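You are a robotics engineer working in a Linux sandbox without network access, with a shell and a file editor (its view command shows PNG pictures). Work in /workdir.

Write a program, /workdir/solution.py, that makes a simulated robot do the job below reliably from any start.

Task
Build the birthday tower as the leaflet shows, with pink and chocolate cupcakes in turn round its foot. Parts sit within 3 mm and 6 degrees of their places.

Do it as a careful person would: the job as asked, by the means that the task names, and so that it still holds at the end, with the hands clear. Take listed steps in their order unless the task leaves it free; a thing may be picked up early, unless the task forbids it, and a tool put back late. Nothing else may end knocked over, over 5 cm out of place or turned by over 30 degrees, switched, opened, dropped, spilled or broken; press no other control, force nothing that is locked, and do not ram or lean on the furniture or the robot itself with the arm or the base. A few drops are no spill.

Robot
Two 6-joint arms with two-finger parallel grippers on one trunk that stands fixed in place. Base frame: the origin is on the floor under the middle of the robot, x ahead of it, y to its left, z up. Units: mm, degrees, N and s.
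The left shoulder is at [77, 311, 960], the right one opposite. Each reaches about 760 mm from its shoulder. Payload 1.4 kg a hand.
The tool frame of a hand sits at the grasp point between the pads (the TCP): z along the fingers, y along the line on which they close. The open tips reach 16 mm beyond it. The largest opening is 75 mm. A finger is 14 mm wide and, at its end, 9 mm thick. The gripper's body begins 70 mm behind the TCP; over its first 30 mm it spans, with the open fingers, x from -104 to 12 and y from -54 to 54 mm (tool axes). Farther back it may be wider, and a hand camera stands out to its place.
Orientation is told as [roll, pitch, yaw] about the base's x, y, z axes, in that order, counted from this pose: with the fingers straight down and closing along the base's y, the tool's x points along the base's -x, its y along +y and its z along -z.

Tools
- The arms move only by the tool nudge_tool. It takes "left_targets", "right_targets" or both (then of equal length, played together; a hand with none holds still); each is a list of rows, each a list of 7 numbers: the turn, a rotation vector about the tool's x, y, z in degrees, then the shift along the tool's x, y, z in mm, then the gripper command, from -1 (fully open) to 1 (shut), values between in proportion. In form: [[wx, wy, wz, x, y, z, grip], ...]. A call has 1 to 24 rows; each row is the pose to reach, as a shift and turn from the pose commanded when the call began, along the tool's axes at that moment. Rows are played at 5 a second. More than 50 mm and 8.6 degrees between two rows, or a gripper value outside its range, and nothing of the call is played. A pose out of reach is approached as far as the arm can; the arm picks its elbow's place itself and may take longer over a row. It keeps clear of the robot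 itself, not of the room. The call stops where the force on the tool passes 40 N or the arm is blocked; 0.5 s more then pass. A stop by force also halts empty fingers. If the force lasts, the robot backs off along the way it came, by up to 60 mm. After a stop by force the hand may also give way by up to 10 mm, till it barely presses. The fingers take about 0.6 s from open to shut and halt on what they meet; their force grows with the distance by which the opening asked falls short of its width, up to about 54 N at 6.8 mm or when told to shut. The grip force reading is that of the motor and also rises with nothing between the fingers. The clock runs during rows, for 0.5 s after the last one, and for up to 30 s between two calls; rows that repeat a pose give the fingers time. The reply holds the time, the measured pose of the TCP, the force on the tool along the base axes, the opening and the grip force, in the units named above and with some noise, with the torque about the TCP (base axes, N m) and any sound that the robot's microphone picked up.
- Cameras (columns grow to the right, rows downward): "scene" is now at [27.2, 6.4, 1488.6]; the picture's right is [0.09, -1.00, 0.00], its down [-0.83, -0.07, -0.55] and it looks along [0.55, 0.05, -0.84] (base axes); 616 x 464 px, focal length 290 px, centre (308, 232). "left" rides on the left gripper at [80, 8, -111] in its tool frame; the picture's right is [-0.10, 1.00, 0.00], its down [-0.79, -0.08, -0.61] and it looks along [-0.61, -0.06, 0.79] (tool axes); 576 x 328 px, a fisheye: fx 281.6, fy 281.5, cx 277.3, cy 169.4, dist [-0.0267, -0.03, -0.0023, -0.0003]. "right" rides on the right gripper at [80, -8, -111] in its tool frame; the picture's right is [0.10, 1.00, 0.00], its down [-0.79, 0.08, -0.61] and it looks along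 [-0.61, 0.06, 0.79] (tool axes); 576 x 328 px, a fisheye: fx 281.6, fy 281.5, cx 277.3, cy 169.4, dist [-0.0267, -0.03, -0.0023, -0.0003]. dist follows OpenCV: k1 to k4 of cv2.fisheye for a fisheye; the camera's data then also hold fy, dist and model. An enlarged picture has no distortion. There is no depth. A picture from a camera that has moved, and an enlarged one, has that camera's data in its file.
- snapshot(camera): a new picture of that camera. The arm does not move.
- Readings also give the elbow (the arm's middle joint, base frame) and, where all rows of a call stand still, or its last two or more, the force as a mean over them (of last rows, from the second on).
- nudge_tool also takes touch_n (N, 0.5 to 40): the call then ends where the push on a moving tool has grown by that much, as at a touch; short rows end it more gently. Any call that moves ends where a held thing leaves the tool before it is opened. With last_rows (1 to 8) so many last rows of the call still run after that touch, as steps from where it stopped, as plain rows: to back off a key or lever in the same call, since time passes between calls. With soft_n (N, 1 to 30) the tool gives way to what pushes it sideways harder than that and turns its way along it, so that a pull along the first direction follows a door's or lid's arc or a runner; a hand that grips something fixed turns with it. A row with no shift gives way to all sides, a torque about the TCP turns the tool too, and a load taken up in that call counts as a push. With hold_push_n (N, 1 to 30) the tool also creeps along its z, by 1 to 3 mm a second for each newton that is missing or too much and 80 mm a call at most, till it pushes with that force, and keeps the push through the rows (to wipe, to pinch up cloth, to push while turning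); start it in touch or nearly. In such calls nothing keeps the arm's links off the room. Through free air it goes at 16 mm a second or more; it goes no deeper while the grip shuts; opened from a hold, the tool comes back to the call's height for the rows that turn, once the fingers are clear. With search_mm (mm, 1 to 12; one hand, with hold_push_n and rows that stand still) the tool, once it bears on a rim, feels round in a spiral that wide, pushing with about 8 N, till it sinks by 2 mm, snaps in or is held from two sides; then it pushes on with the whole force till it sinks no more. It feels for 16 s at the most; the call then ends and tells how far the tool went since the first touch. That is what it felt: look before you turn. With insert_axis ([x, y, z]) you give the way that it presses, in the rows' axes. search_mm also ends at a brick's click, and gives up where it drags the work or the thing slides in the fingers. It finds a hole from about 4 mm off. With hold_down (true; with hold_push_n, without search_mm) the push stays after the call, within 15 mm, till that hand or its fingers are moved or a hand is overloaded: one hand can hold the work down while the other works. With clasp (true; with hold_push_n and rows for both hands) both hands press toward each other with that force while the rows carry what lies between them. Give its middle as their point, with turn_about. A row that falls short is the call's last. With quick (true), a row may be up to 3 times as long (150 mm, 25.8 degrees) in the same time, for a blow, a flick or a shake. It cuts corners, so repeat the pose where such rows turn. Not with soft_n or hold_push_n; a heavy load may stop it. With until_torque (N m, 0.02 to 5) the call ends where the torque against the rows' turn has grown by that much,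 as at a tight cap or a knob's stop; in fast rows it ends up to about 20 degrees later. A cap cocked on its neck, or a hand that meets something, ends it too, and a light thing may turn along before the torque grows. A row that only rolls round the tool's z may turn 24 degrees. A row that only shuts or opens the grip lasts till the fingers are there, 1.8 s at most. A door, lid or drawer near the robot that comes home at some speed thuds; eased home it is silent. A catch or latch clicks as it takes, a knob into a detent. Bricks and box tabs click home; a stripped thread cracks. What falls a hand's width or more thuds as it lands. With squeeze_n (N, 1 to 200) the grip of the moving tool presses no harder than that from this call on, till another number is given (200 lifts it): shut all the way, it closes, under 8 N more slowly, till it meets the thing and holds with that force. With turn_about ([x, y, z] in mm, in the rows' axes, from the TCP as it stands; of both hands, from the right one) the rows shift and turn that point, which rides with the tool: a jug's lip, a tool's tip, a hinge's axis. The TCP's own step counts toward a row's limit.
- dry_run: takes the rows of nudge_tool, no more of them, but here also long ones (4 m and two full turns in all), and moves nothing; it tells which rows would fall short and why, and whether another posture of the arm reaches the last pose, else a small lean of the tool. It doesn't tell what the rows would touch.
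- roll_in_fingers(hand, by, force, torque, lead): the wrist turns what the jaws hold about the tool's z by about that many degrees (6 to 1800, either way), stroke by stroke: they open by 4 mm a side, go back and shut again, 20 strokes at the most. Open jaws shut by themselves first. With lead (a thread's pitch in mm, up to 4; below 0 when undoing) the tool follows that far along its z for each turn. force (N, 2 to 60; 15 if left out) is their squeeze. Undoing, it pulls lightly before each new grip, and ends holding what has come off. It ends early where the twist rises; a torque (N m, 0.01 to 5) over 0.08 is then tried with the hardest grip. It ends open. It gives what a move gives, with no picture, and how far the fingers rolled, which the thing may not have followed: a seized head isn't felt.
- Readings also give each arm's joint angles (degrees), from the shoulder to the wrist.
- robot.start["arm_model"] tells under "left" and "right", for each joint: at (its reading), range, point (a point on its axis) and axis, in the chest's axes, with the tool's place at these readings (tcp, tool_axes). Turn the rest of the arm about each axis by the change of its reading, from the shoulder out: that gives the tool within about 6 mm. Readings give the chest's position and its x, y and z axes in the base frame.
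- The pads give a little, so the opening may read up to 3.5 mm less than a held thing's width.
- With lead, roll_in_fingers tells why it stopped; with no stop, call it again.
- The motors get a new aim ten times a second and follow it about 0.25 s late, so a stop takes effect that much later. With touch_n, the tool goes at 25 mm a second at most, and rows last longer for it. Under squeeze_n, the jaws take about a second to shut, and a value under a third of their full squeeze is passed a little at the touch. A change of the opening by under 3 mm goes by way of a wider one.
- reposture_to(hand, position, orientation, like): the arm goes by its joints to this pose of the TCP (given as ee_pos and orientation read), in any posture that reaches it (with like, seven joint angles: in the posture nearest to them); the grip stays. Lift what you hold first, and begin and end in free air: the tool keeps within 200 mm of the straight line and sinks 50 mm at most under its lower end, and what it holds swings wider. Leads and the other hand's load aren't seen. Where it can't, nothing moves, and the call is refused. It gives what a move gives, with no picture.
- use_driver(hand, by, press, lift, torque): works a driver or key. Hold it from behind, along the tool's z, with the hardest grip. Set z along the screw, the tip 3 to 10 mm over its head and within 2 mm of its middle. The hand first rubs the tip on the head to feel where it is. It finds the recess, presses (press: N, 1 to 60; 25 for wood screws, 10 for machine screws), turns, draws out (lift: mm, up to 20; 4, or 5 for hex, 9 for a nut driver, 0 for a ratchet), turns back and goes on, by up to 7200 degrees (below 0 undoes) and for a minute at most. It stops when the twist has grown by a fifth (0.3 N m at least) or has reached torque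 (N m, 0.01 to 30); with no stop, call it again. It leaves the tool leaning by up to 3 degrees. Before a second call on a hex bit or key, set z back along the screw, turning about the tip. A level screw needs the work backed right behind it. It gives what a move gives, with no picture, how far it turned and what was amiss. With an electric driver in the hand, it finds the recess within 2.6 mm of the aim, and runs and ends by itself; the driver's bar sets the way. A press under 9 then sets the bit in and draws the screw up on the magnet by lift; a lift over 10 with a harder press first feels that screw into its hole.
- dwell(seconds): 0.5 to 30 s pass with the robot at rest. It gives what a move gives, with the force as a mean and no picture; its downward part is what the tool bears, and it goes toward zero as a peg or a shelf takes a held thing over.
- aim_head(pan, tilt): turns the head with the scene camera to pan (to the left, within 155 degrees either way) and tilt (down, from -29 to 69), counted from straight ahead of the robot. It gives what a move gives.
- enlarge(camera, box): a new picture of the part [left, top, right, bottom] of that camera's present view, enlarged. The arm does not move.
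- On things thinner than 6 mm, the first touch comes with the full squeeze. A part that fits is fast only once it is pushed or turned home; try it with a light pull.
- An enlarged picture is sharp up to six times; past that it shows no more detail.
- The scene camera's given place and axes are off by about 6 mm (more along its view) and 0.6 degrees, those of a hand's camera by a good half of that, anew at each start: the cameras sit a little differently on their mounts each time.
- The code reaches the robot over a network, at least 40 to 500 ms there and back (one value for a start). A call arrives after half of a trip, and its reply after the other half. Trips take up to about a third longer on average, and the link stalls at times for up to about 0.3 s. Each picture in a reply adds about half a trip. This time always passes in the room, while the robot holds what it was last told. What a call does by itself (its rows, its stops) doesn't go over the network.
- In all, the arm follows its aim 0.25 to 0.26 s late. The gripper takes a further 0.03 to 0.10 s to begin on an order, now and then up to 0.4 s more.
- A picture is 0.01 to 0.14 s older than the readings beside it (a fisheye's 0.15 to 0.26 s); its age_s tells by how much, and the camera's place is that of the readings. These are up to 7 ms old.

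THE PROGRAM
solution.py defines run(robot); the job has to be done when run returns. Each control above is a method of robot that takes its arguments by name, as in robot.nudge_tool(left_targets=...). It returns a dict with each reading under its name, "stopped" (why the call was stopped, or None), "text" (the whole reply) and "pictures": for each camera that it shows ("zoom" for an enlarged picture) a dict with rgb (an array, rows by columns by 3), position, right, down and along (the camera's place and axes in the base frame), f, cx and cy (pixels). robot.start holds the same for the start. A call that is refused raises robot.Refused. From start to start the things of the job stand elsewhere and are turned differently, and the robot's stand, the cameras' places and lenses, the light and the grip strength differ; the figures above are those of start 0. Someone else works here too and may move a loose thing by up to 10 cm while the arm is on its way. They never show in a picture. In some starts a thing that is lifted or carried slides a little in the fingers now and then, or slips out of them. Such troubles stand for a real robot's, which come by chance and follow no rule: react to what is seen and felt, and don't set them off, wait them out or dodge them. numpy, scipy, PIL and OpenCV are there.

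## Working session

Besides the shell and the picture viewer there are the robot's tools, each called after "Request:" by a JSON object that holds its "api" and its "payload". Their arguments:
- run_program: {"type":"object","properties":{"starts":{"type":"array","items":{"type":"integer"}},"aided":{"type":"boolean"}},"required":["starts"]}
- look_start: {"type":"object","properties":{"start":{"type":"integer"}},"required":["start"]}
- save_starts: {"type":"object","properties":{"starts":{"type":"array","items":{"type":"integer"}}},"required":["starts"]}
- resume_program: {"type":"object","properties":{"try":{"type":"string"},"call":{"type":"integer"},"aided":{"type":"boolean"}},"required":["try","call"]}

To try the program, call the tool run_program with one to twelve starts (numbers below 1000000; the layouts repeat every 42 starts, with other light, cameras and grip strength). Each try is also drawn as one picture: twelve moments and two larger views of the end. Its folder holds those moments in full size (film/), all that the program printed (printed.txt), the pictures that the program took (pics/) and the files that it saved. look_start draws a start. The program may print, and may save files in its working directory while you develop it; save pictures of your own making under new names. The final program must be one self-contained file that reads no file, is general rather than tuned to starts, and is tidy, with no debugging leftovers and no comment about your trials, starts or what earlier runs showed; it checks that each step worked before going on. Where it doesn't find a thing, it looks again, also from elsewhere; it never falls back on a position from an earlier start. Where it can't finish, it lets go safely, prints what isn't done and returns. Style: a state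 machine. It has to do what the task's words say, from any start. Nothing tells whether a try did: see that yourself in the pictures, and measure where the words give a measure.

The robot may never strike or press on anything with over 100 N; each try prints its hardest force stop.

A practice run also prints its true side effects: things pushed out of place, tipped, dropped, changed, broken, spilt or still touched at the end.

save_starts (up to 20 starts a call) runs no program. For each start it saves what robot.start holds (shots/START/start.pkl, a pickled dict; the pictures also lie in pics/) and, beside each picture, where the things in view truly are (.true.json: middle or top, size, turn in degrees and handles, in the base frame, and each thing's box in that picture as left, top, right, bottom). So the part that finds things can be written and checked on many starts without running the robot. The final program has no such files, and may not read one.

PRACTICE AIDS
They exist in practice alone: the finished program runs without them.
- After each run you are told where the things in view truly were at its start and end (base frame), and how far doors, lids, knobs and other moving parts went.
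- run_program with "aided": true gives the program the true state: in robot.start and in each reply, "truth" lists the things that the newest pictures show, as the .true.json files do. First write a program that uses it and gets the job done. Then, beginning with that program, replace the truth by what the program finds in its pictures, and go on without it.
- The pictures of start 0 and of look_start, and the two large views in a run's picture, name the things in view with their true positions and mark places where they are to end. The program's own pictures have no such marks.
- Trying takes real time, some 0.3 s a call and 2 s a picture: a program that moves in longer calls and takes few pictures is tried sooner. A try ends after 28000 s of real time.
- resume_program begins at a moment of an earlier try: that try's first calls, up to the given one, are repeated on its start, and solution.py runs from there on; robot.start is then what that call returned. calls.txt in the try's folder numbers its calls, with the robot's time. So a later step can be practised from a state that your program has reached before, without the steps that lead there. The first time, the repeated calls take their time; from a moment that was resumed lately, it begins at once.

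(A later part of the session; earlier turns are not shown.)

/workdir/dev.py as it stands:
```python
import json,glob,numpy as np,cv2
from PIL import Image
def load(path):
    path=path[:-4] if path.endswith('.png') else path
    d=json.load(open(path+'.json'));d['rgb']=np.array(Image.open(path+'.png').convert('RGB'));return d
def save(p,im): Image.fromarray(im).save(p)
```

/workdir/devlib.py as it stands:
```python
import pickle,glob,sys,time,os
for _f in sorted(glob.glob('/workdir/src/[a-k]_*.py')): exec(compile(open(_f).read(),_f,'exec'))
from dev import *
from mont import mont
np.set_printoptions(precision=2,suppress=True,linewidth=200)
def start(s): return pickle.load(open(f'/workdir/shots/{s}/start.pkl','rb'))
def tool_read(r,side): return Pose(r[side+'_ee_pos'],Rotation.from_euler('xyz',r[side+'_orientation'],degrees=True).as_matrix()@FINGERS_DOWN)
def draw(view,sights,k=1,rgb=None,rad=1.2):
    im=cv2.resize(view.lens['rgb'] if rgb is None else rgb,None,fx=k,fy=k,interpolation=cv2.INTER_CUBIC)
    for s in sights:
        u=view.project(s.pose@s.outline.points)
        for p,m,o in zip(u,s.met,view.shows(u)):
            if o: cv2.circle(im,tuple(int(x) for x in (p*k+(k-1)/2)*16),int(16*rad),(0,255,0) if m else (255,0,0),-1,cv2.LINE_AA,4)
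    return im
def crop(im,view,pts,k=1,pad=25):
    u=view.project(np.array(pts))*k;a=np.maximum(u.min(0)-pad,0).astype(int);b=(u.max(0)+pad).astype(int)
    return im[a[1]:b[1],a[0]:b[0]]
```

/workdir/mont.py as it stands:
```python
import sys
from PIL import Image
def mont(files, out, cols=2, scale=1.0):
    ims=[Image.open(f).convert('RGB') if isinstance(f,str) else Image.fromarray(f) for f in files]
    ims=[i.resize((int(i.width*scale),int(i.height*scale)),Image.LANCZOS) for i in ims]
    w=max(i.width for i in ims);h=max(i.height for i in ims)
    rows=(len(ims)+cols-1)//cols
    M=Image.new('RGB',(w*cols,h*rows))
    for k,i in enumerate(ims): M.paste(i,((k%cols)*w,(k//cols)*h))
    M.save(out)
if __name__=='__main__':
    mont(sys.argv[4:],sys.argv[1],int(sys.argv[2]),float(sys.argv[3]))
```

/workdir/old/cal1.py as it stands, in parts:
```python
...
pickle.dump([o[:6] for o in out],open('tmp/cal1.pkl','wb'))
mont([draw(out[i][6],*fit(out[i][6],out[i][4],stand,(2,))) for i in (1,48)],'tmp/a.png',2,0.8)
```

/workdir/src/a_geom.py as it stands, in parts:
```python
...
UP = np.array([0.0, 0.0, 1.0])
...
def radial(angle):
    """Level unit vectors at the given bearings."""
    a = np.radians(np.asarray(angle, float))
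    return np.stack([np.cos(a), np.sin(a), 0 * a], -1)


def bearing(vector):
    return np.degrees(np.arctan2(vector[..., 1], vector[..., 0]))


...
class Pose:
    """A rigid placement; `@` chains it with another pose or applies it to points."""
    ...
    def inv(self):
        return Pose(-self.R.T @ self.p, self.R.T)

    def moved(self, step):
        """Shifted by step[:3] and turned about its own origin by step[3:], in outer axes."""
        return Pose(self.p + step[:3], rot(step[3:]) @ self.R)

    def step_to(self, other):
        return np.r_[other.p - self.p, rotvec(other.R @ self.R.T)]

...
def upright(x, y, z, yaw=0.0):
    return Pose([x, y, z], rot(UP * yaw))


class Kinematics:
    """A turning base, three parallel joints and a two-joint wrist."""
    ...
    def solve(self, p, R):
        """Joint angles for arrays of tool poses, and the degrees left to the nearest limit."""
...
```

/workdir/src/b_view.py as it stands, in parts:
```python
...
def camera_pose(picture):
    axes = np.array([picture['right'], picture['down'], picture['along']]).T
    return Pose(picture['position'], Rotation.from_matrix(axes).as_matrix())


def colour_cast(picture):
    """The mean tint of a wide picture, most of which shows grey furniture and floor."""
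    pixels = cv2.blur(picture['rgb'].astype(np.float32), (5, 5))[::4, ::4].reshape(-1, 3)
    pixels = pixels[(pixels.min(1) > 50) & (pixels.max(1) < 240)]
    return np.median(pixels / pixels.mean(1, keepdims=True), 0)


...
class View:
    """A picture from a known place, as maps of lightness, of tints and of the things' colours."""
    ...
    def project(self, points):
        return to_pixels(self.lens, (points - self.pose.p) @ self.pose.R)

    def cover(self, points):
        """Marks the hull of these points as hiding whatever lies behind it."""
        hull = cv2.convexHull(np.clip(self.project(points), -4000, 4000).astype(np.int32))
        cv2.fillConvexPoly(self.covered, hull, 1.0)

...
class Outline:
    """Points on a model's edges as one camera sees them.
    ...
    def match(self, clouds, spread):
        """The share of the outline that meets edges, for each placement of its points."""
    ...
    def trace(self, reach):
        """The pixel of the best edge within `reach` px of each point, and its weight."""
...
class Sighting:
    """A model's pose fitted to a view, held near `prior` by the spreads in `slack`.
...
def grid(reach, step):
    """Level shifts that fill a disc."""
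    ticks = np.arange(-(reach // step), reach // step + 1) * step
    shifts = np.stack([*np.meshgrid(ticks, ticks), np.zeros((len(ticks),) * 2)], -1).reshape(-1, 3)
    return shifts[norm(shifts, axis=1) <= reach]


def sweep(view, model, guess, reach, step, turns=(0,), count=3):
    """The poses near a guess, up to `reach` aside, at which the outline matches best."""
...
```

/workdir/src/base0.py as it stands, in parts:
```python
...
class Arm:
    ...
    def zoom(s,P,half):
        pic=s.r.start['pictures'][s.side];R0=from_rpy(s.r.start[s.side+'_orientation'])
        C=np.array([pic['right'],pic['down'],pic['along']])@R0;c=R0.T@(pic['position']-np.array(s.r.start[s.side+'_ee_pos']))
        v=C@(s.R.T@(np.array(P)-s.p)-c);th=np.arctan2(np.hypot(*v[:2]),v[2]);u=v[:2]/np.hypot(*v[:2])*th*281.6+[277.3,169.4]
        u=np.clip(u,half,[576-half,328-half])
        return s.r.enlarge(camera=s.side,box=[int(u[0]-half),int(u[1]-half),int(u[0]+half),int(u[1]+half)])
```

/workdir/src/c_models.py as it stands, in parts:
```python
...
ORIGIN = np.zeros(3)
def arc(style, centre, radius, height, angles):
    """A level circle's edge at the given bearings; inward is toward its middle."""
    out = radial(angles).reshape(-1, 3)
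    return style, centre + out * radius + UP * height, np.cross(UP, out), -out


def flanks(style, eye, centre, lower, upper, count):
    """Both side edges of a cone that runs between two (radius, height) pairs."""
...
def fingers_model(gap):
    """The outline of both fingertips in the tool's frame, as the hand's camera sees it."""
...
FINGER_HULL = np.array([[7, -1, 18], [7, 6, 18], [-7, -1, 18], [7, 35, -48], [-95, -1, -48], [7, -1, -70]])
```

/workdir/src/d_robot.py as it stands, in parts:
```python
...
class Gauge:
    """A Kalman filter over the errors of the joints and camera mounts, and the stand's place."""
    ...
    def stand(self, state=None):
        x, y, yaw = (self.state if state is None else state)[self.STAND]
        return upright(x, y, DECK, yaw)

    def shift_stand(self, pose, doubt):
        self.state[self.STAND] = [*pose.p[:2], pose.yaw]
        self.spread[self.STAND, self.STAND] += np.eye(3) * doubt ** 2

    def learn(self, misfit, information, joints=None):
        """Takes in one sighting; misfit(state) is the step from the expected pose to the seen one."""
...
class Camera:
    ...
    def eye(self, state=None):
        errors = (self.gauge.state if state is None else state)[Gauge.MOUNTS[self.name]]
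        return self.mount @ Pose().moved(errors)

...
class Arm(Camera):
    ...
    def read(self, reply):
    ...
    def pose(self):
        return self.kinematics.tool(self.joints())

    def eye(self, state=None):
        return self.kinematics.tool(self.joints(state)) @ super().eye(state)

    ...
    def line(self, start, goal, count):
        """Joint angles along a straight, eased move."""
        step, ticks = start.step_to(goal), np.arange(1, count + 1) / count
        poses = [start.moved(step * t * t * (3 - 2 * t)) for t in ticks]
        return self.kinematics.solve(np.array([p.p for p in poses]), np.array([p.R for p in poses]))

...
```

```bash
cd /workdir; cat runs/010_start2/notes.txt
```

```text
scene stand 0.97 [ 4.91 -5.82 -5.72 -0.15 -0.07 -0.07]
right stand 0.34 [ 6.83 24.95  7.6  -0.7  -4.03  0.46]
fingers True [-1.42 -2.37  0.94  0.09 -0.08  0.22]
right stand 0.61 [ 5.29 14.64  2.44  0.01 -4.51  2.21]
right stand 0.9 [-1.26  0.03  2.91 -0.37  0.38  0.15]
right stand 0.77 [-1.46  0.18  0.19  0.07  0.3   0.33]
[  0.     0.     0.     0.     0.     0.     0.     0.     0.     0.     0.     0.    -1.43   0.07   0.63   2.21  -1.53   2.25  -1.93  -2.57   1.1   -0.01   0.17   0.23  -3.54   4.01 -10.63  -0.1
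  -0.05   0.25 471.45  51.66 -81.27] [1.5  1.5  1.5  3.   3.   3.   2.2  2.2  4.   0.3  0.3  0.3  0.53 0.46 0.81 0.37 0.11 0.23 0.51 0.31 0.26 0.09 0.17 0.1  2.57 2.83 1.93 0.12 0.31 0.42 3.39 4.1  0.51]
pillar [-1.68  0.68 -1.44] [-0.05 -0.14  0.16 -0.22 -0.06  0.42] 4.8 [ 0.09 -0.11  0.07 -0.19  0.03  0.1 ]
pillar [3.44 0.35 4.17] [-0.53  0.01 -0.16 -0.06  0.45 -0.1 ] 2.7 [ 0.1  -0.24 -0.14 -0.14  0.05 -0.09]
pillar [-0.59 -1.11 -1.55] [-0.45 -0.29 -0.19  0.24  0.15  0.4 ] 3.6 [ 0.01 -0.11 -0.03 -0.04 -0.01  0.01]
candle [-0.48 -0.01 -0.7 ] [-0.48 -0.01 -0.7  -0.13  0.3   0.15] 1.2 [ 0.02 -0.02 -0.02  0.06 -0.03 -0.05]
candle [0.32 0.38 1.03] [ 0.32  0.38  1.03  0.26 -0.32 -0.14] 1.2 [ 0.01 -0.12  0.01 -0.05 -0.09  0.04]
candle [ 0.12 -0.55  1.06] [-0.37  0.26 -0.07  0.28 -0.23 -0.26] 2.4 [ 0.01 -0.04 -0.01 -0.15 -0.04  0.07]
cake [-2.88 -1.04 -0.62] [ 0.25 -0.01 -0.15  0.22 -0.1  -0.17] 2.5 [-0.03 -0.03 -0.02  0.14 -0.12 -0.07]
cake [ 1.58 -0.06  0.59] [-0.33  0.13 -0.2  -0.17  0.24 -0.14] 2.4 [ 0.02  0.01 -0.13  0.13  0.03  0.01]
cake [ 0.7 -0.3 -0. ] [ 0.7  -0.3  -0.    0.07 -0.2  -0.11] 1.1 [-0.01 -0.01 -0.08  0.    0.05  0.04]
cake [ 0.4  -0.08  1.04] [ 0.4  -0.08  1.04 -0.13 -0.22 -0.02] 1.1 [ 0.01 -0.07 -0.07 -0.05  0.13  0.  ]
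cake [-0.85  0.2   1.31] [-0.22  0.21 -0.06 -0.08 -0.23  0.55] 2.4 [ 0.02 -0.29  0.01 -0.14  0.08 -0.11]
room 30.22
room 35.13
room 35.13
room 30.22
left stand 0.93 [ 8.02 -3.14 -3.07 -0.74  0.53  2.99]
fingers True [ 2.63  0.5  -4.17 -0.09  0.11  0.03]
left stand 0.91 [-1.64 -0.76 -0.82 -0.02  0.38  0.11]
left stand 0.92 [-0.02 -0.03  0.8   0.07  0.08  0.22]
left stand 0.97 [-0.47 -0.3  -0.22 -0.17  0.1  -0.05]
[  0.76  -0.6    0.88  -0.53  -0.1   -2.79   2.83   0.88  -4.17   0.05   0.02   0.02  -1.87  -0.03   0.8    2.15  -1.52   2.14  -2.14  -2.6    1.09  -0.02   0.24   0.25  -2.49   2.46  -9.37  -0.08
   0.13   0.49 473.85  48.18 -81.57] [0.24 0.34 0.53 0.23 0.09 0.21 0.46 0.3  0.26 0.08 0.15 0.1  0.22 0.42 0.73 0.35 0.11 0.21 0.48 0.3  0.26 0.09 0.16 0.1  2.25 2.04 1.05 0.12 0.18 0.21 1.37 2.16 0.24]
pink [-4.05 -1.04 -0.67] [-1.65 -0.47  0.02 -0.48  0.06  0.62] 10.4 [-0.08 -0.23  0.25  0.01 -0.11 -0.03]
pink [ 1.79  0.63 -0.29] [-0.09 -0.19  0.63 -0.06  0.29  0.08] 9.0 [-0.05 -0.14  0.04 -0.23 -0.03 -0.09]
pink [-0.27 -1.28  0.16] [-1.95 -1.03 -0.18  0.01  0.73  0.5 ] 10.2 [ 0.07 -0.23  0.12 -0.07 -0.12 -0.18]
chocolate [1.13 0.21 0.81] [ 0.11  0.17 -0.71  0.16  0.13  0.67] 2.5 [ 0.12 -0.14  0.04 -0.12  0.08  0.09]
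chocolate [-0.68 -0.07  0.45] [-0.68 -0.07  0.45 -0.13 -0.45  0.3 ] 1.1 [ 0.14 -0.32  0.22 -0.19  0.11  0.28]
chocolate [-0.55  0.22  0.76] [-0.55  0.22  0.76  0.21 -0.26 -0.18] 1.1 [ 0.15 -0.51  0.33 -0.2   0.16  0.16]
left stand 0.95 [ 0.09 -1.32  0.9  -0.19 -0.09 -0.16]
ring gap 48.9
drag [-15.6    9.5    0.35   2.71   3.53  -2.25] 48.9
drag [-11.95   7.03   0.03   1.86   2.94  -1.68]
left stand 0.96 [16.71 -3.55 -0.84 -0.1   0.22  3.07]
[400.57  44.63 761.16] -128.5
```

```bash
cd /workdir; cat >> devlib.py <<'E'
def views(run):
    V=pickle.load(open(f'/workdir/runs/{run}/views.pkl','rb'));F=sorted(glob.glob(f'/workdir/runs/{run}/pics/*zoom.png'))
    for v,f in zip(V,F):v['file']=f
    return V
def mkview(d):
    v=View(load(d['file']),Pose(*d['pose']),d['cast'])
    if d['cam']!='scene' and d['tag']!='fingers':
        for side in (-1,1):v.cover(Pose(*d['tool'])@((FINGER_HULL+[0,d['gap']/2,0])*[1,side,1]))
    return v
E
cat > t1.py <<'E'
from devlib import *
V=views('010_start2');print([(i,v['tag'],load(v['file'])['rgb'].shape[:2]) for i,v in enumerate(V)])
ims=[]
for d in V:
    if d['tag']!='hand':continue
    v=mkview(d);T=Pose(*d['tool']);e=T.inv()@v.pose.p;print(e)
    a,b=np.meshgrid(np.arange(-130,130,.4),np.arange(-210,30,.4))
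    X=np.stack([a,0*a,b],-1) if abs(e[1])>abs(e[0]) else np.stack([0*a,a,b],-1)
    u=v.project(T@X).astype('f4')
    im=cv2.remap((255*(v.lens['rgb']/255.)**0.6).astype('uint8'),u,None,1)
    for g in range(-120,130,20):
        x=int((g+130)*2.5);cv2.line(im,(x,0),(x,600),(255,255,0) if g else (255,0,0),1);cv2.putText(im,str(g),(x-12,12),0,.35,(255,0,0))
    for g in range(-200,30,20):
        y=int((g+210)*2.5);cv2.line(im,(0,y),(650,y),(255,255,0) if g else (255,0,0),1);cv2.putText(im,str(g),(0,y),0,.35,(255,0,0))
    ims.append(im)
mont(ims,'tmp/a.png',2,1)
mont([d['file'] for d in V if d['tag'] in('pillar','candle','cake','pink','chocolate')],'tmp/b.png',6,0.45)
E
python3 t1.py
```

```text
[(0, 'stand', (464, 616)), (1, 'stand', (576, 576)), (2, 'fingers', (576, 576)), (3, 'stand', (576, 576)), (4, 'stand', (576, 576)), (5, 'stand', (576, 576)), (6, 'pillar', (576, 576)), (7, 'pillar', (576, 576)), (8, 'pillar', (576, 576)), (9, 'candle', (576, 576)), (10, 'candle', (576, 576)), (11, 'candle', (576, 576)), (12, 'cake', (576, 576)), (13, 'cake', (576, 576)), (14, 'cake', (576, 576)), (15, 'cake', (576, 576)), (16, 'cake', (576, 576)), (17, 'hand', (464, 616)), (18, 'hand', (464, 616)), (19, 'hand', (464, 616)), (20, 'hand', (464, 616)), (21, 'stand', (576, 576)), (22, 'fingers', (576, 576)), (23, 'stand', (576, 576)), (24, 'stand', (576, 576)), (25, 'stand', (576, 576)), (26, 'pink', (576, 576)), (27, 'pink', (576, 576)), (28, 'pink', (576, 576)), (29, 'chocolate', (576, 576)), (30, 'chocolate', (576, 576)), (31, 'chocolate', (576, 576)), (32, 'stand', (576, 576)), (33, 'stand', (576, 576)), (34, 'stand', (576, 576)), (35, 'stand', (576, 576))]
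[  2.58 536.68 -94.62]
[-536.72    1.55  -98.11]
[-535.43    0.54  -96.93]
[  3.54 534.63 -97.16]
```

View /workdir/tmp/a.png

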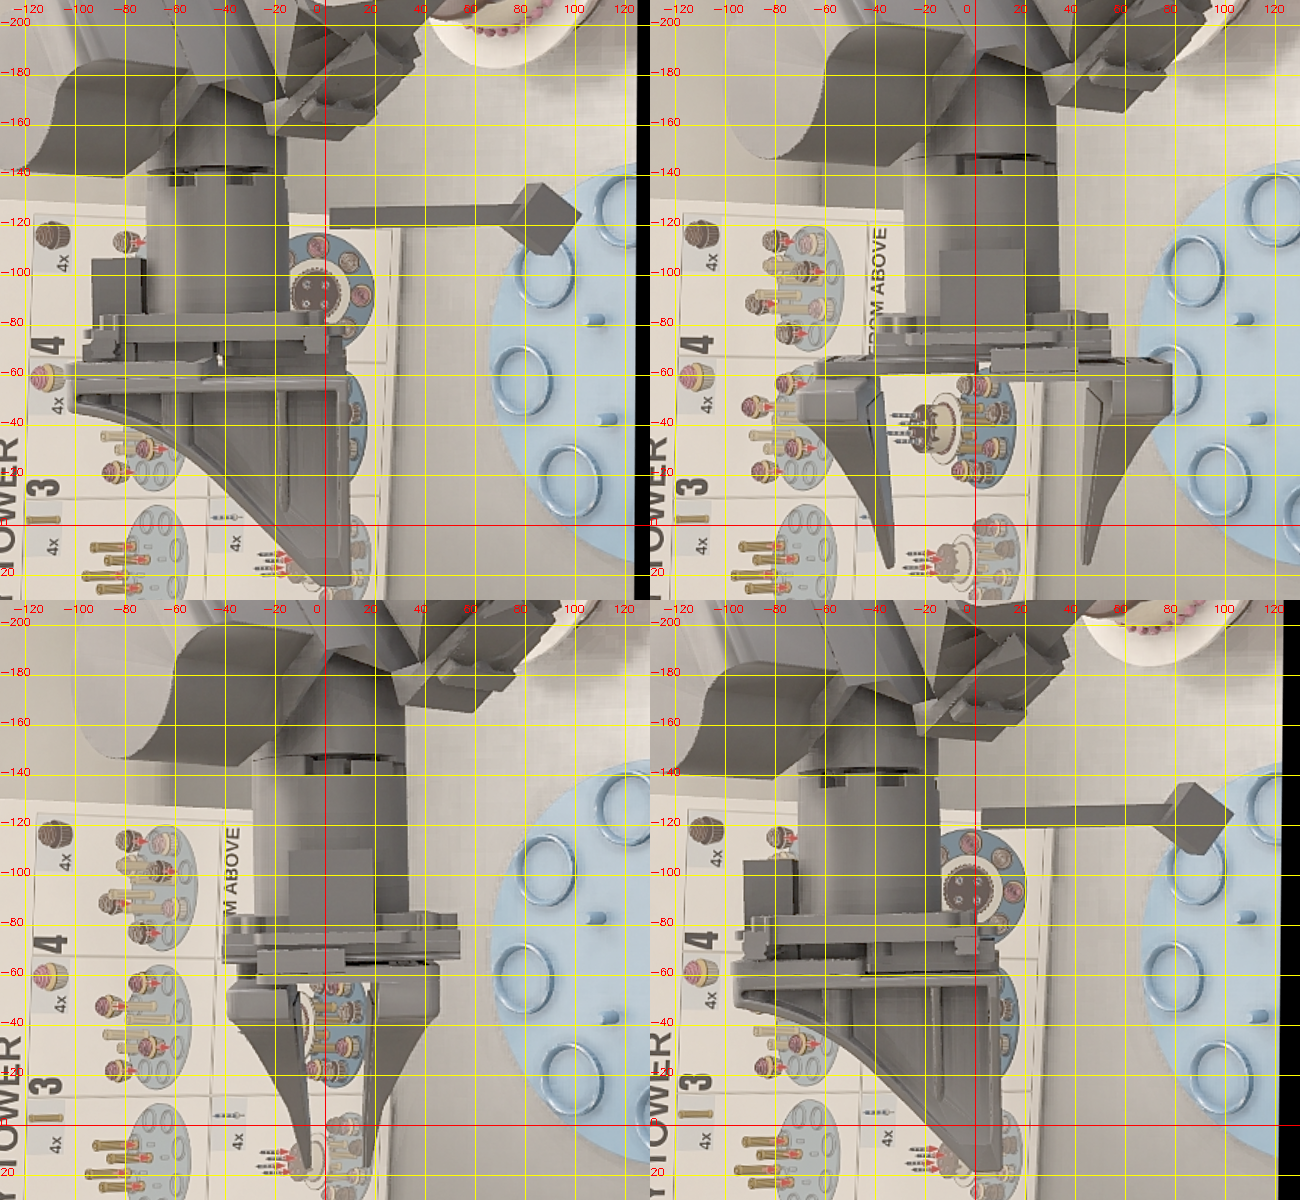

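View /workdir/tmp/b.png

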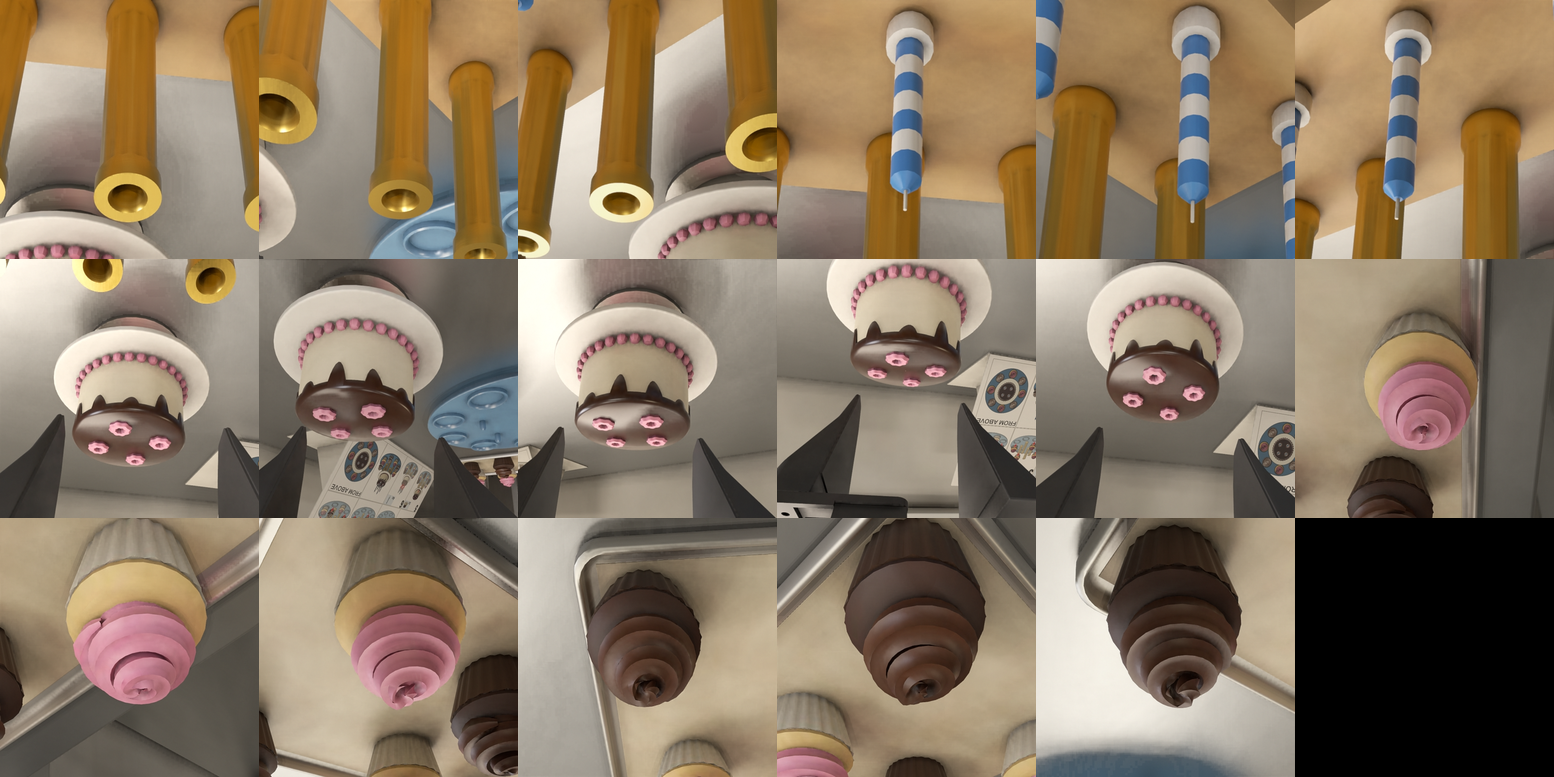

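```bash
cd /workdir; export OMP_NUM_THREADS=1; cat > geo.py <<'E'
from devlib import *
def near(eye,half,n,c=ORIGIN): return bearing(eye-c)+np.linspace(-half,half,n)
def pillar(G):
    def m(eye):
        s='yellow',1,'gold'
        return [flanks(s,eye,ORIGIN,(G['rs'],16),(G['rs'],80),20),flanks(s,eye,ORIGIN,(G['rc'],0.5),(G['rc'],5),3),flanks(s,eye,ORIGIN,(G['rc'],90),(G['rc'],94),3),
          arc(s,ORIGIN,G['rb'],0,near(eye,70,15)),arc(('light',1,'cream'),ORIGIN,G['rt'],G['H'],near(eye,70,12)),arc(('yellow',1,'cream'),ORIGIN,G['rt'],G['H'],near(eye,70,12)+180),arc(('light',-1,'any'),ORIGIN,G['rh'],G['H'],np.arange(0,360,30))]
    return m
def candle(G):
    def m(eye):
        s='blue',1,'blue';E=[]
        for k in range(4):
            a=G['z0']+2*k*G['p'];b=a+G['p']
            E.append(flanks(s,eye,ORIGIN,(G['r'],a+1),(G['r'],b-1),4))
            if k:e=arc(s,ORIGIN,G['r'],a,near(eye,50,5));E.append(e[:3]+(e[3]*0+UP,))
            if k<3:
                e=arc(s,ORIGIN,G['r'],b,near(eye,50,5));E.append(e[:3]+(e[3]*0-UP,))
                E.append(flanks(('yellow',-1,'white'),eye,ORIGIN,(G['r'],b+1),(G['r'],b+G['p']-1),3))
        E.append(flanks(('yellow',-1,'white'),eye,ORIGIN,(G['rh'],G['h1']),(G['rh'],G['hh']-.5),4))
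        E.append(arc(('yellow',-1,'any'),ORIGIN,G['rb'],0,near(eye,60,7)))
        E.append(arc(('light',1,'white'),ORIGIN,G['rh'],G['hh'],near(eye,60,7)))
        return E
    return m
def cup(G,pink):
    def m(eye):
        s=('yellow',-1,'any') if pink else ('light',-1,'any')
        E=[flanks(s,eye,ORIGIN,(G['r0'],1),(G['r1'],G['z1']-1),8),arc(s,ORIGIN,G['rb'],0,near(eye,60,15))]
        if pink:E+=[arc(('yellow',1,'cream'),ORIGIN,G['r2'],G['z2'],near(eye,100,25))]
        else:E+=[arc(s,ORIGIN,G['r2'],G['z2'],np.r_[near(eye,20,6)+88,near(eye,20,6)-88])]
        return E
    return m
def cake(G):
    def m(eye):
        A=np.arange(0,360,4.);t=radial(A)@eye
        E=[arc(('light',0,'white'),ORIGIN,G['R'],G['zn'],A[t>G['R']+10]),arc(('light',0,'white'),ORIGIN,G['R'],G['zf'],A[(t<G['R']-10)&(t>-60)]),
           flanks(('yellow',1,'any'),eye,ORIGIN,(G['r'],16),(G['r'],38),8),arc(('light',-1,'any'),ORIGIN,G['rt'],G['zt'],A[t<0])]
        for c in G['rr']*radial(45+90*np.arange(4)):
            E+=[arc(('rosy',1,'pink'),c,G['ro'],G['zo'],np.arange(0,360,20)),arc(('light',-1,'any'),c,G['rh'],G['zh'],np.arange(0,360,30))]
        return E
    return m
def bundle(vs,mk,G,P,slack,reach=(10,6,4,3,3,2,2,2),fixed=()):
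    keys=list(G);n=len(keys)
    for w in reach:
        H=np.eye(n+6)*0.05;H[n:,n:]=np.diag(np.array(slack,float)**-2.);b=np.zeros(n+6);S=[]
        for v in vs:
            s=Sighting(v,mk(G),P,[.7,.7,.7,.1,.1,.1],(w,));S.append(s);o=Outline(v,mk(G),s.pose);f,st=o.trace(w);u=o.pixels
            r=((f-u)*o.normals).sum(1);W=st/(1+(r/max(1,w*.5))**2)**2;eye=s.pose.inv()@v.pose.p
            pr=lambda X:((v.project(X)-u)*o.normals).sum(1)/1e-3
            def dg(k):
                X=np.concatenate([e[1] for e in mk({**G,k:G[k]+1e-3})(eye)]);return pr(s.pose@X) if len(X)==len(u) and k not in fixed else 0*r
            JG=np.array([dg(k) for k in keys]).T;JP=np.array([pr(s.pose.moved(d*1e-3)@o.points) for d in np.eye(6)]).T
            r=r+JP@P.step_to(s.pose);C=np.diag([.7,.7,.7,.1,.1,.1])**2;J=np.c_[JG,JP]
            A=JP.T*W;K=np.diag(W)-A.T@np.linalg.inv(A@JP+np.linalg.inv(C))@A
            H+=J.T@K@J;b+=J.T@K@r
        d=np.linalg.solve(H,b);P=P.moved(d[n:])
        for k,x in zip(keys,d):G[k]+=x
    print({k:round(float(x),2) for k,x in G.items()},P.p,round(P.yaw,1),round(P.tilt,2),[round(s.share,2) for s in S]);return P,S
if __name__=='__main__':
    V=views('010_start2');get=lambda t:[mkview(d) for d in V if d['tag']==t];ims=[];fl=[9,9,.01,.01,.01,.01]
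    def go(tag,mk,G,P,slack=fl,turns=(0,),reach=12):
        vs=get(tag);P=sweep(vs[0],mk(G),P,reach,1.5,turns)[0];P,S=bundle(vs,mk,G,P,slack);ims.extend(draw(v,[s],rad=1.5) for v,s in list(zip(vs,S))[:2] if tag=='cake' or v is vs[1])
    go('pillar',pillar,dict(rs=8.8,rc=10,rb=10,rt=10,H=95,rh=5.5),Pose([408,-202,762]))
    go('candle',candle,dict(z0=8,p=7,r=4.2,rh=7,h1=3,hh=8,rb=6),Pose([358,-206,762]))
    go('pink',lambda G:cup(G,1),dict(r0=17,r1=22,z1=22,rb=17,r2=23,z2=23),Pose([386,426,744]))
    go('chocolate',lambda G:cup(G,0),dict(r0=17,r1=22,z1=22,rb=17,r2=23,z2=23),Pose([359,305,744]))
    go('cake',cake,dict(R=70,zn=0,zf=3,r=46,rt=46,zt=56,rr=25,ro=7.5,zo=60,rh=3,zh=62),Pose([550,-214,784]),[9,9,.01,.01,.01,9],np.arange(0,90,6),40)
    mont(ims,'tmp/a.png',3,0.9)
E
python3 geo.py
```

```text
{'rs': 9.06, 'rc': 10.35, 'rb': 10.33, 'rt': 10.33, 'H': 94.09, 'rh': 6.01} [ 398.78 -204.74  762.  ] -0.0 0.02 [np.float64(0.37), np.float64(0.28), np.float64(0.21)]
{'z0': 8.03, 'p': 7.1, 'r': 3.99, 'rh': 6.99, 'h1': 3.0, 'hh': 8.39, 'rb': 6.29} [ 348.16 -208.32  762.  ] 0.0 0.03 [np.float64(0.73), np.float64(0.13), np.float64(0.78)]
{'r0': 18.09, 'r1': 22.5, 'z1': 21.87, 'rb': 17.23, 'r2': 22.57, 'z2': 23.32} [384.5  423.99 744.  ] -0.0 0.0 [np.float64(0.38), np.float64(0.4), np.float64(0.23)]
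{'r0': 17.62, 'r1': 22.74, 'z1': 21.81, 'rb': 17.35, 'r2': 22.74, 'z2': 22.87} [356.6 303.6 744. ] 0.0 0.0 [np.float64(0.42), np.float64(0.82), np.float64(0.81)]
{'R': 71.69, 'zn': -0.41, 'zf': 6.28, 'r': 47.22, 'rt': 50.14, 'zt': 54.68, 'rr': 25.21, 'ro': 7.49, 'zo': 61.17, 'rh': 3.04, 'zh': 62.52} [ 559.76 -216.99  784.  ] 59.8 0.0 [np.float64(0.27), np.float64(0.25), np.float64(0.23), np.float64(0.34), np.float64(0.26)]
```

View /workdir/tmp/a.png

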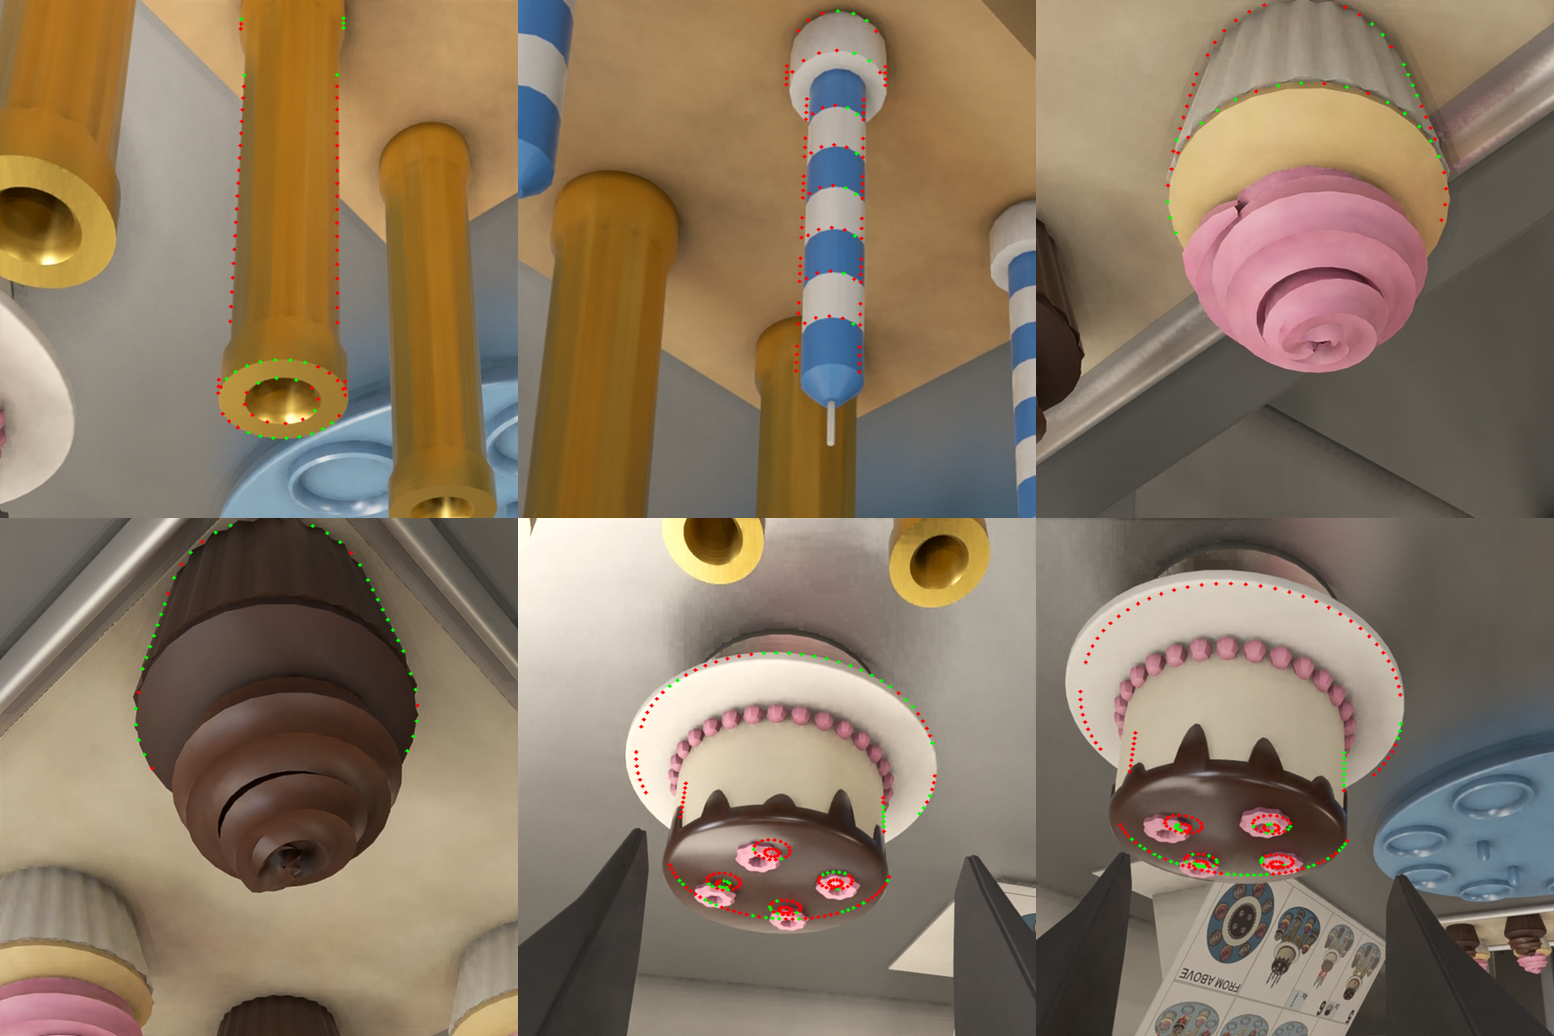

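```bash
cd /workdir; export OMP_NUM_THREADS=1; cat > t1.py <<'E'
from devlib import *
V=views('010_start2');ims=[];g=upright(477,53,762,-81)
def find(v,g):
    best=None
    for P in sweep(v,stand_model,g,48,4,(-6,-3,0,3,6),4):
        s=Sighting(v,stand_model,P,[30,30,30,6,6,10],(20,14,10,8,6,4,3,2))
        if s.share>0.3: s=Sighting(v,stand_model,s.pose,[30,30,30,6,6,10],(10,6,4,3,2))
        if best is None or s.share>best.share:best=s
        if s.share>0.75:break
    return best
for i in (1,3,4,21):
    v=mkview(V[i]);t=time.time();s=find(v,g);print(s.share,g.step_to(s.pose),time.time()-t);ims.append(draw(v,[s]))
mont(ims,'tmp/a.png',4,0.68)
# all earlier calibration pictures, uncalibrated
res=[]
for s,S in ((2,(477,53,-81)),(3,(496,-82,86)),(5,(495,41,-85))):
    F=sorted(glob.glob(f'runs/006_start{s}/pics/*zoom.png'));st=start(s)
    for side,FF in (('right',F[:14]),('left',F[15:29])):
        for f in FF[:7]:
            d=load(f);v=View(d,camera_pose(d),colour_cast(load(f'runs/006_start{s}/pics/000_{side}.png')));res.append(find(v,upright(S[0],S[1],762,S[2])).share)
print(np.array(res))
E
python3 t1.py
```

```text
0.782991202346041 [ 5.24 14.21 11.39 -0.2  -3.83  2.99] 0.8695385456085205
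0.7747524752475248 [ 7.18 10.38  3.52 -0.23 -4.93  2.44] 1.1082451343536377
0.9032258064516129 [-5.36 -2.97  2.91 -0.37  0.38  0.04] 0.6158287525177002
0.9398280802292264 [ 2.48 -4.49 -3.08 -0.73  0.52  2.72] 0.5576958656311035
[0.82 0.72 0.82 0.82 0.77 0.64 0.9  0.9  0.89 0.85 0.91 0.95 0.85 0.91 0.83 0.73 0.86 0.79 0.87 0.8  0.93 0.93 0.95 0.93 0.91 0.91 0.94 0.92 0.9  0.83 0.89 0.91 0.87 0.94 0.83 0.88 0.81 0.88 0.88
 0.88 0.89 0.92]
```

View /workdir/tmp/a.png

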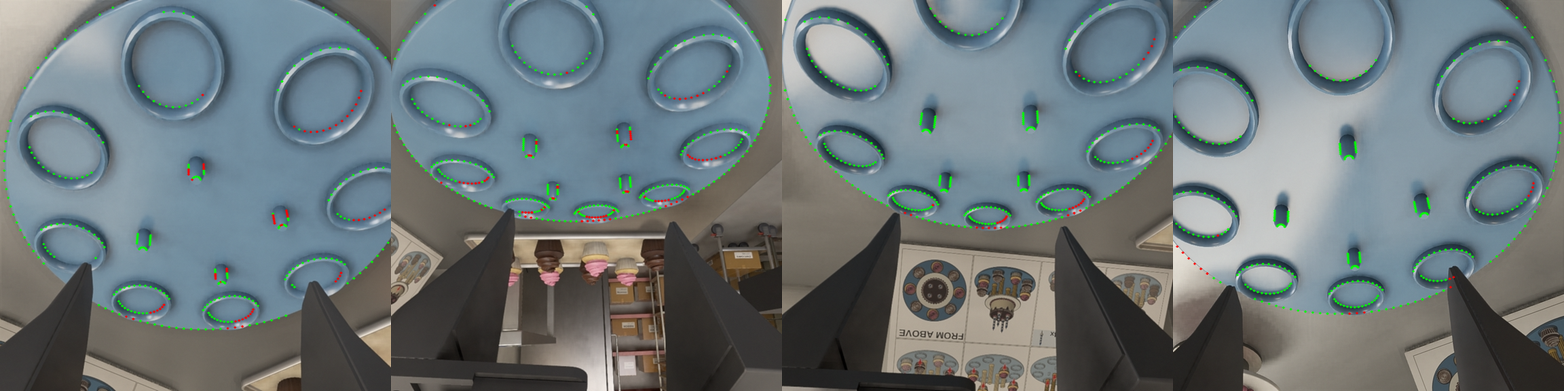

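```bash
cd /workdir; export OMP_NUM_THREADS=1; python3 - <<'E'
s=open('geo.py').read()
s=s[:s.index('def bundle')]+'''
def bundle(vs,mk,G,P,slack,reach=(25,18,12,10,8,6,5,4,3,3,2,2,2),fixed=(),C=np.diag([.8,.8,.8,.12,.12,.12])**2):
    keys=list(G);n=len(keys);D=[np.zeros(6) for v in vs]
    for w in reach:
        H=np.eye(n+6)*0.3;H[n:,n:]=np.diag(np.array(slack,float)**-2.);b=np.zeros(n+6);S=[]
        for i,v in enumerate(vs):
            s=Sighting(v,mk(G),P.moved(D[i]),C,(w,w),P);S.append(s);o=Outline(v,mk(G),s.pose);f,st=o.trace(w);u=o.pixels;D[i]=P.step_to(s.pose)
            r=((f-u)*o.normals).sum(1);W=st/(1+(r/max(1,w*.5))**2)**2;eye=s.pose.inv()@v.pose.p
            pr=lambda X:((v.project(X)-u)*o.normals).sum(1)/1e-3
            def dg(k):
                X=np.concatenate([e[1] for e in mk({**G,k:G[k]+1e-3})(eye)]);return pr(s.pose@X) if len(X)==len(u) and k not in fixed else 0*r
            JG=np.array([dg(k) for k in keys]).T;JP=np.array([pr(s.pose.moved(d*1e-3)@o.points) for d in np.eye(6)]).T
            r=r+JP@D[i];J=np.c_[JG,JP]
            A=JP.T*W;K=np.diag(W)-A.T@np.linalg.inv(A@JP+np.linalg.inv(C))@A
            H+=J.T@K@J;b+=J.T@K@r
        d=np.linalg.solve(H,b);P=P.moved(d[n:]);D=[x-d[n:] for x in D]
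        for k,x in zip(keys,d):G[k]+=x
    print({k:round(float(x),2) for k,x in G.items()},P.p,round(P.yaw,1),round(P.tilt,2),np.array([s.share for s in S]));print('    ',*D);return P,S
def recal(V,s,g0):
    st=start(s);G=Gauge();G.shift_stand(g0,0);G.spread[30:,30:]=np.eye(3)*0.3**2;kin={k:Kinematics(st['arm_model'][k],np.array(st['chest position'])) for k in('left','right')}
    cam=lambda d,x:Pose(*d['mount'])@Pose().moved(x[G.MOUNTS[d['cam']]])
    tool=lambda d,x:kin[d['cam']].tool(d['links']+x[G.JOINTS[d['cam']]]) if d['cam']!='scene' else Pose()
    def upd(d):
        T=tool(d,G.state);C=T@cam(d,G.state);d['pose']=(C.p,C.R)
        if d['cam']!='scene':d['tool']=(T.p,T.R)
    for d in V[:33]:
        upd(d);v=mkview(d)
        if d['tag']=='stand':
            best=None
            for P in sweep(v,stand_model,G.stand(),48,4,(-6,-3,0,3,6),4):
                s=Sighting(v,stand_model,P,[30,30,30,6,6,10],(20,14,10,8,6,4,3,2));s=Sighting(v,stand_model,s.pose,[30,30,30,6,6,10],(10,6,4,3,2))
                if best is None or s.share>best.share:best=s
                if s.share>0.7:break
            z=v.pose.inv()@best.pose;G.learn(lambda x:G.stand(x).step_to(tool(d,x)@cam(d,x)@z),best.information,G.JOINTS.get(d['cam']))
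        if d['tag']=='fingers':
            T=Pose(*d['tool']);m=fingers_model(d['gap']);o=Outline(v,m,T);sh=(grid(9,1)+UP*np.arange(-12,13,3)[:,None,None]).reshape(-1,3)@v.pose.R.T
            s=Sighting(v,m,T+sh[o.match(T@o.points+sh[:,None],5).argmax()],[5,5,5,.3,.3,.3],(6,4,3),T);z=v.pose.inv()@s.pose
            G.learn(lambda x:T.step_to(T@cam(d,x)@z),s.information)
    for d in V:upd(d)
    print(G.state);return G
if __name__=='__main__':
    V=views('010_start2');recal(V,2,upright(477,53,762,-81));pickle.dump(V,open('tmp/V10.pkl','wb'))
'''
open('geo.py','w').write(s)
E
python3 geo.py; cat > t1.py <<'E'
from geo import *
V=pickle.load(open('tmp/V10.pkl','rb'));get=lambda t:[mkview(d) for d in V if d['tag']==t];ims=[];fl=[9,9,.01,.01,.01,.01]
def go(tag,mk,G,P,slack=fl,turns=(0,),reach=12):
    vs=get(tag);P=sweep(vs[0],mk(G),P,reach,1.5,turns)[0];P,S=bundle(vs,mk,G,P,slack);ims.extend(draw(v,[s],rad=1.5) for v,s in list(zip(vs,S))[:2] if tag=='cake' or v is vs[1])
go('pillar',pillar,dict(rs=8.8,rc=10,rb=10,rt=10,H=95,rh=5.5),Pose([408,-202,762]))
go('candle',candle,dict(z0=8,p=7,r=4.2,rh=7,h1=3,hh=8,rb=6),Pose([358,-206,762]))
go('pink',lambda G:cup(G,1),dict(r0=17,r1=22,z1=22,rb=17,r2=23,z2=23),Pose([386,426,744]))
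go('chocolate',lambda G:cup(G,0),dict(r0=17,r1=22,z1=22,rb=17,r2=23,z2=23),Pose([359,305,744]))
go('cake',cake,dict(R=75,zn=0,zf=3,r=49,rt=50,zt=54,rr=26,ro=7.5,zo=60,rh=3,zh=62),Pose([560,-214,784]),[9,9,3,.01,.01,9],np.arange(0,90,6),30)
mont(ims,'tmp/a.png',3,0.9)
E
python3 t1.py
```

```text
[  0.07  -0.53   0.82  -0.46  -0.07  -3.01   3.15   0.79  -4.17   0.01  -0.08  -0.02  -1.69   1.51  -1.82   3.41  -1.58   2.08  -2.36  -3.12   1.38  -0.22   0.25   0.29  -4.08   0.12  -7.45  -0.06
  -0.1    0.19 476.77  52.88 -81.19]
{'rs': 8.32, 'rc': 9.54, 'rb': 9.22, 'rt': 10.54, 'H': 97.23, 'rh': 6.08} [ 405.92 -204.25  762.  ] -0.0 0.04 [0.77 0.33 0.38]
     [ 0.58  0.24  0.92  0.07  0.02 -0.  ] [-0.47  0.17 -0.2  -0.02 -0.02  0.  ] [-0.03 -0.37 -0.48 -0.08  0.05  0.  ]
{'z0': 8.14, 'p': 7.25, 'r': 4.06, 'rh': 7.01, 'h1': 3.0, 'hh': 8.36, 'rb': 6.45} [ 358.21 -206.85  762.  ] 0.0 0.06 [0.81 0.94 0.82]
     [ 0.8  -0.14  0.46 -0.13 -0.02  0.  ] [-0.29  1.5   1.22 -0.06 -0.04  0.  ] [-0.54 -1.33  0.09 -0.11  0.05 -0.  ]
{'r0': 17.7, 'r1': 22.59, 'z1': 21.85, 'rb': 16.91, 'r2': 22.59, 'z2': 23.51} [382.56 428.15 744.  ] -0.0 0.02 [0.41 0.54 0.27]
     [-0.01  0.    0.2   0.01 -0.   -0.  ] [-0.39  0.16 -0.21  0.01  0.   -0.  ] [ 0.51 -0.16  0.06 -0.   -0.    0.  ]
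{'r0': 17.63, 'r1': 22.82, 'z1': 21.81, 'rb': 17.41, 'r2': 22.63, 'z2': 23.11} [356.26 307.49 744.  ] 0.0 0.01 [0.81 0.78 0.79]
     [-0.55 -0.05 -0.17  0.01 -0.   -0.  ] [-0.07  0.1   0.42  0.02  0.02  0.  ] [ 0.56 -0.02 -0.18 -0.01  0.01  0.  ]
{'R': 75.51, 'zn': -2.21, 'zf': 1.95, 'r': 49.99, 'rt': 52.68, 'zt': 54.26, 'rr': 28.51, 'ro': 10.02, 'zo': 61.51, 'rh': 3.75, 'zh': 64.85} [ 569.89 -219.75  787.  ] 66.6 0.08 [0.69 0.71 0.69 0.66 0.63]
     [ 1.08  0.84  0.88 -0.14  0.02  0.01] [-1.11 -0.69 -1.64 -0.16 -0.08  0.02] [-1.23  0.28 -0.31 -0.12  0.01  0.02] [ 0.94  0.05  1.22 -0.19  0.02  0.  ] [ 0.29 -0.46 -0.11 -0.17  0.    0.02]
```

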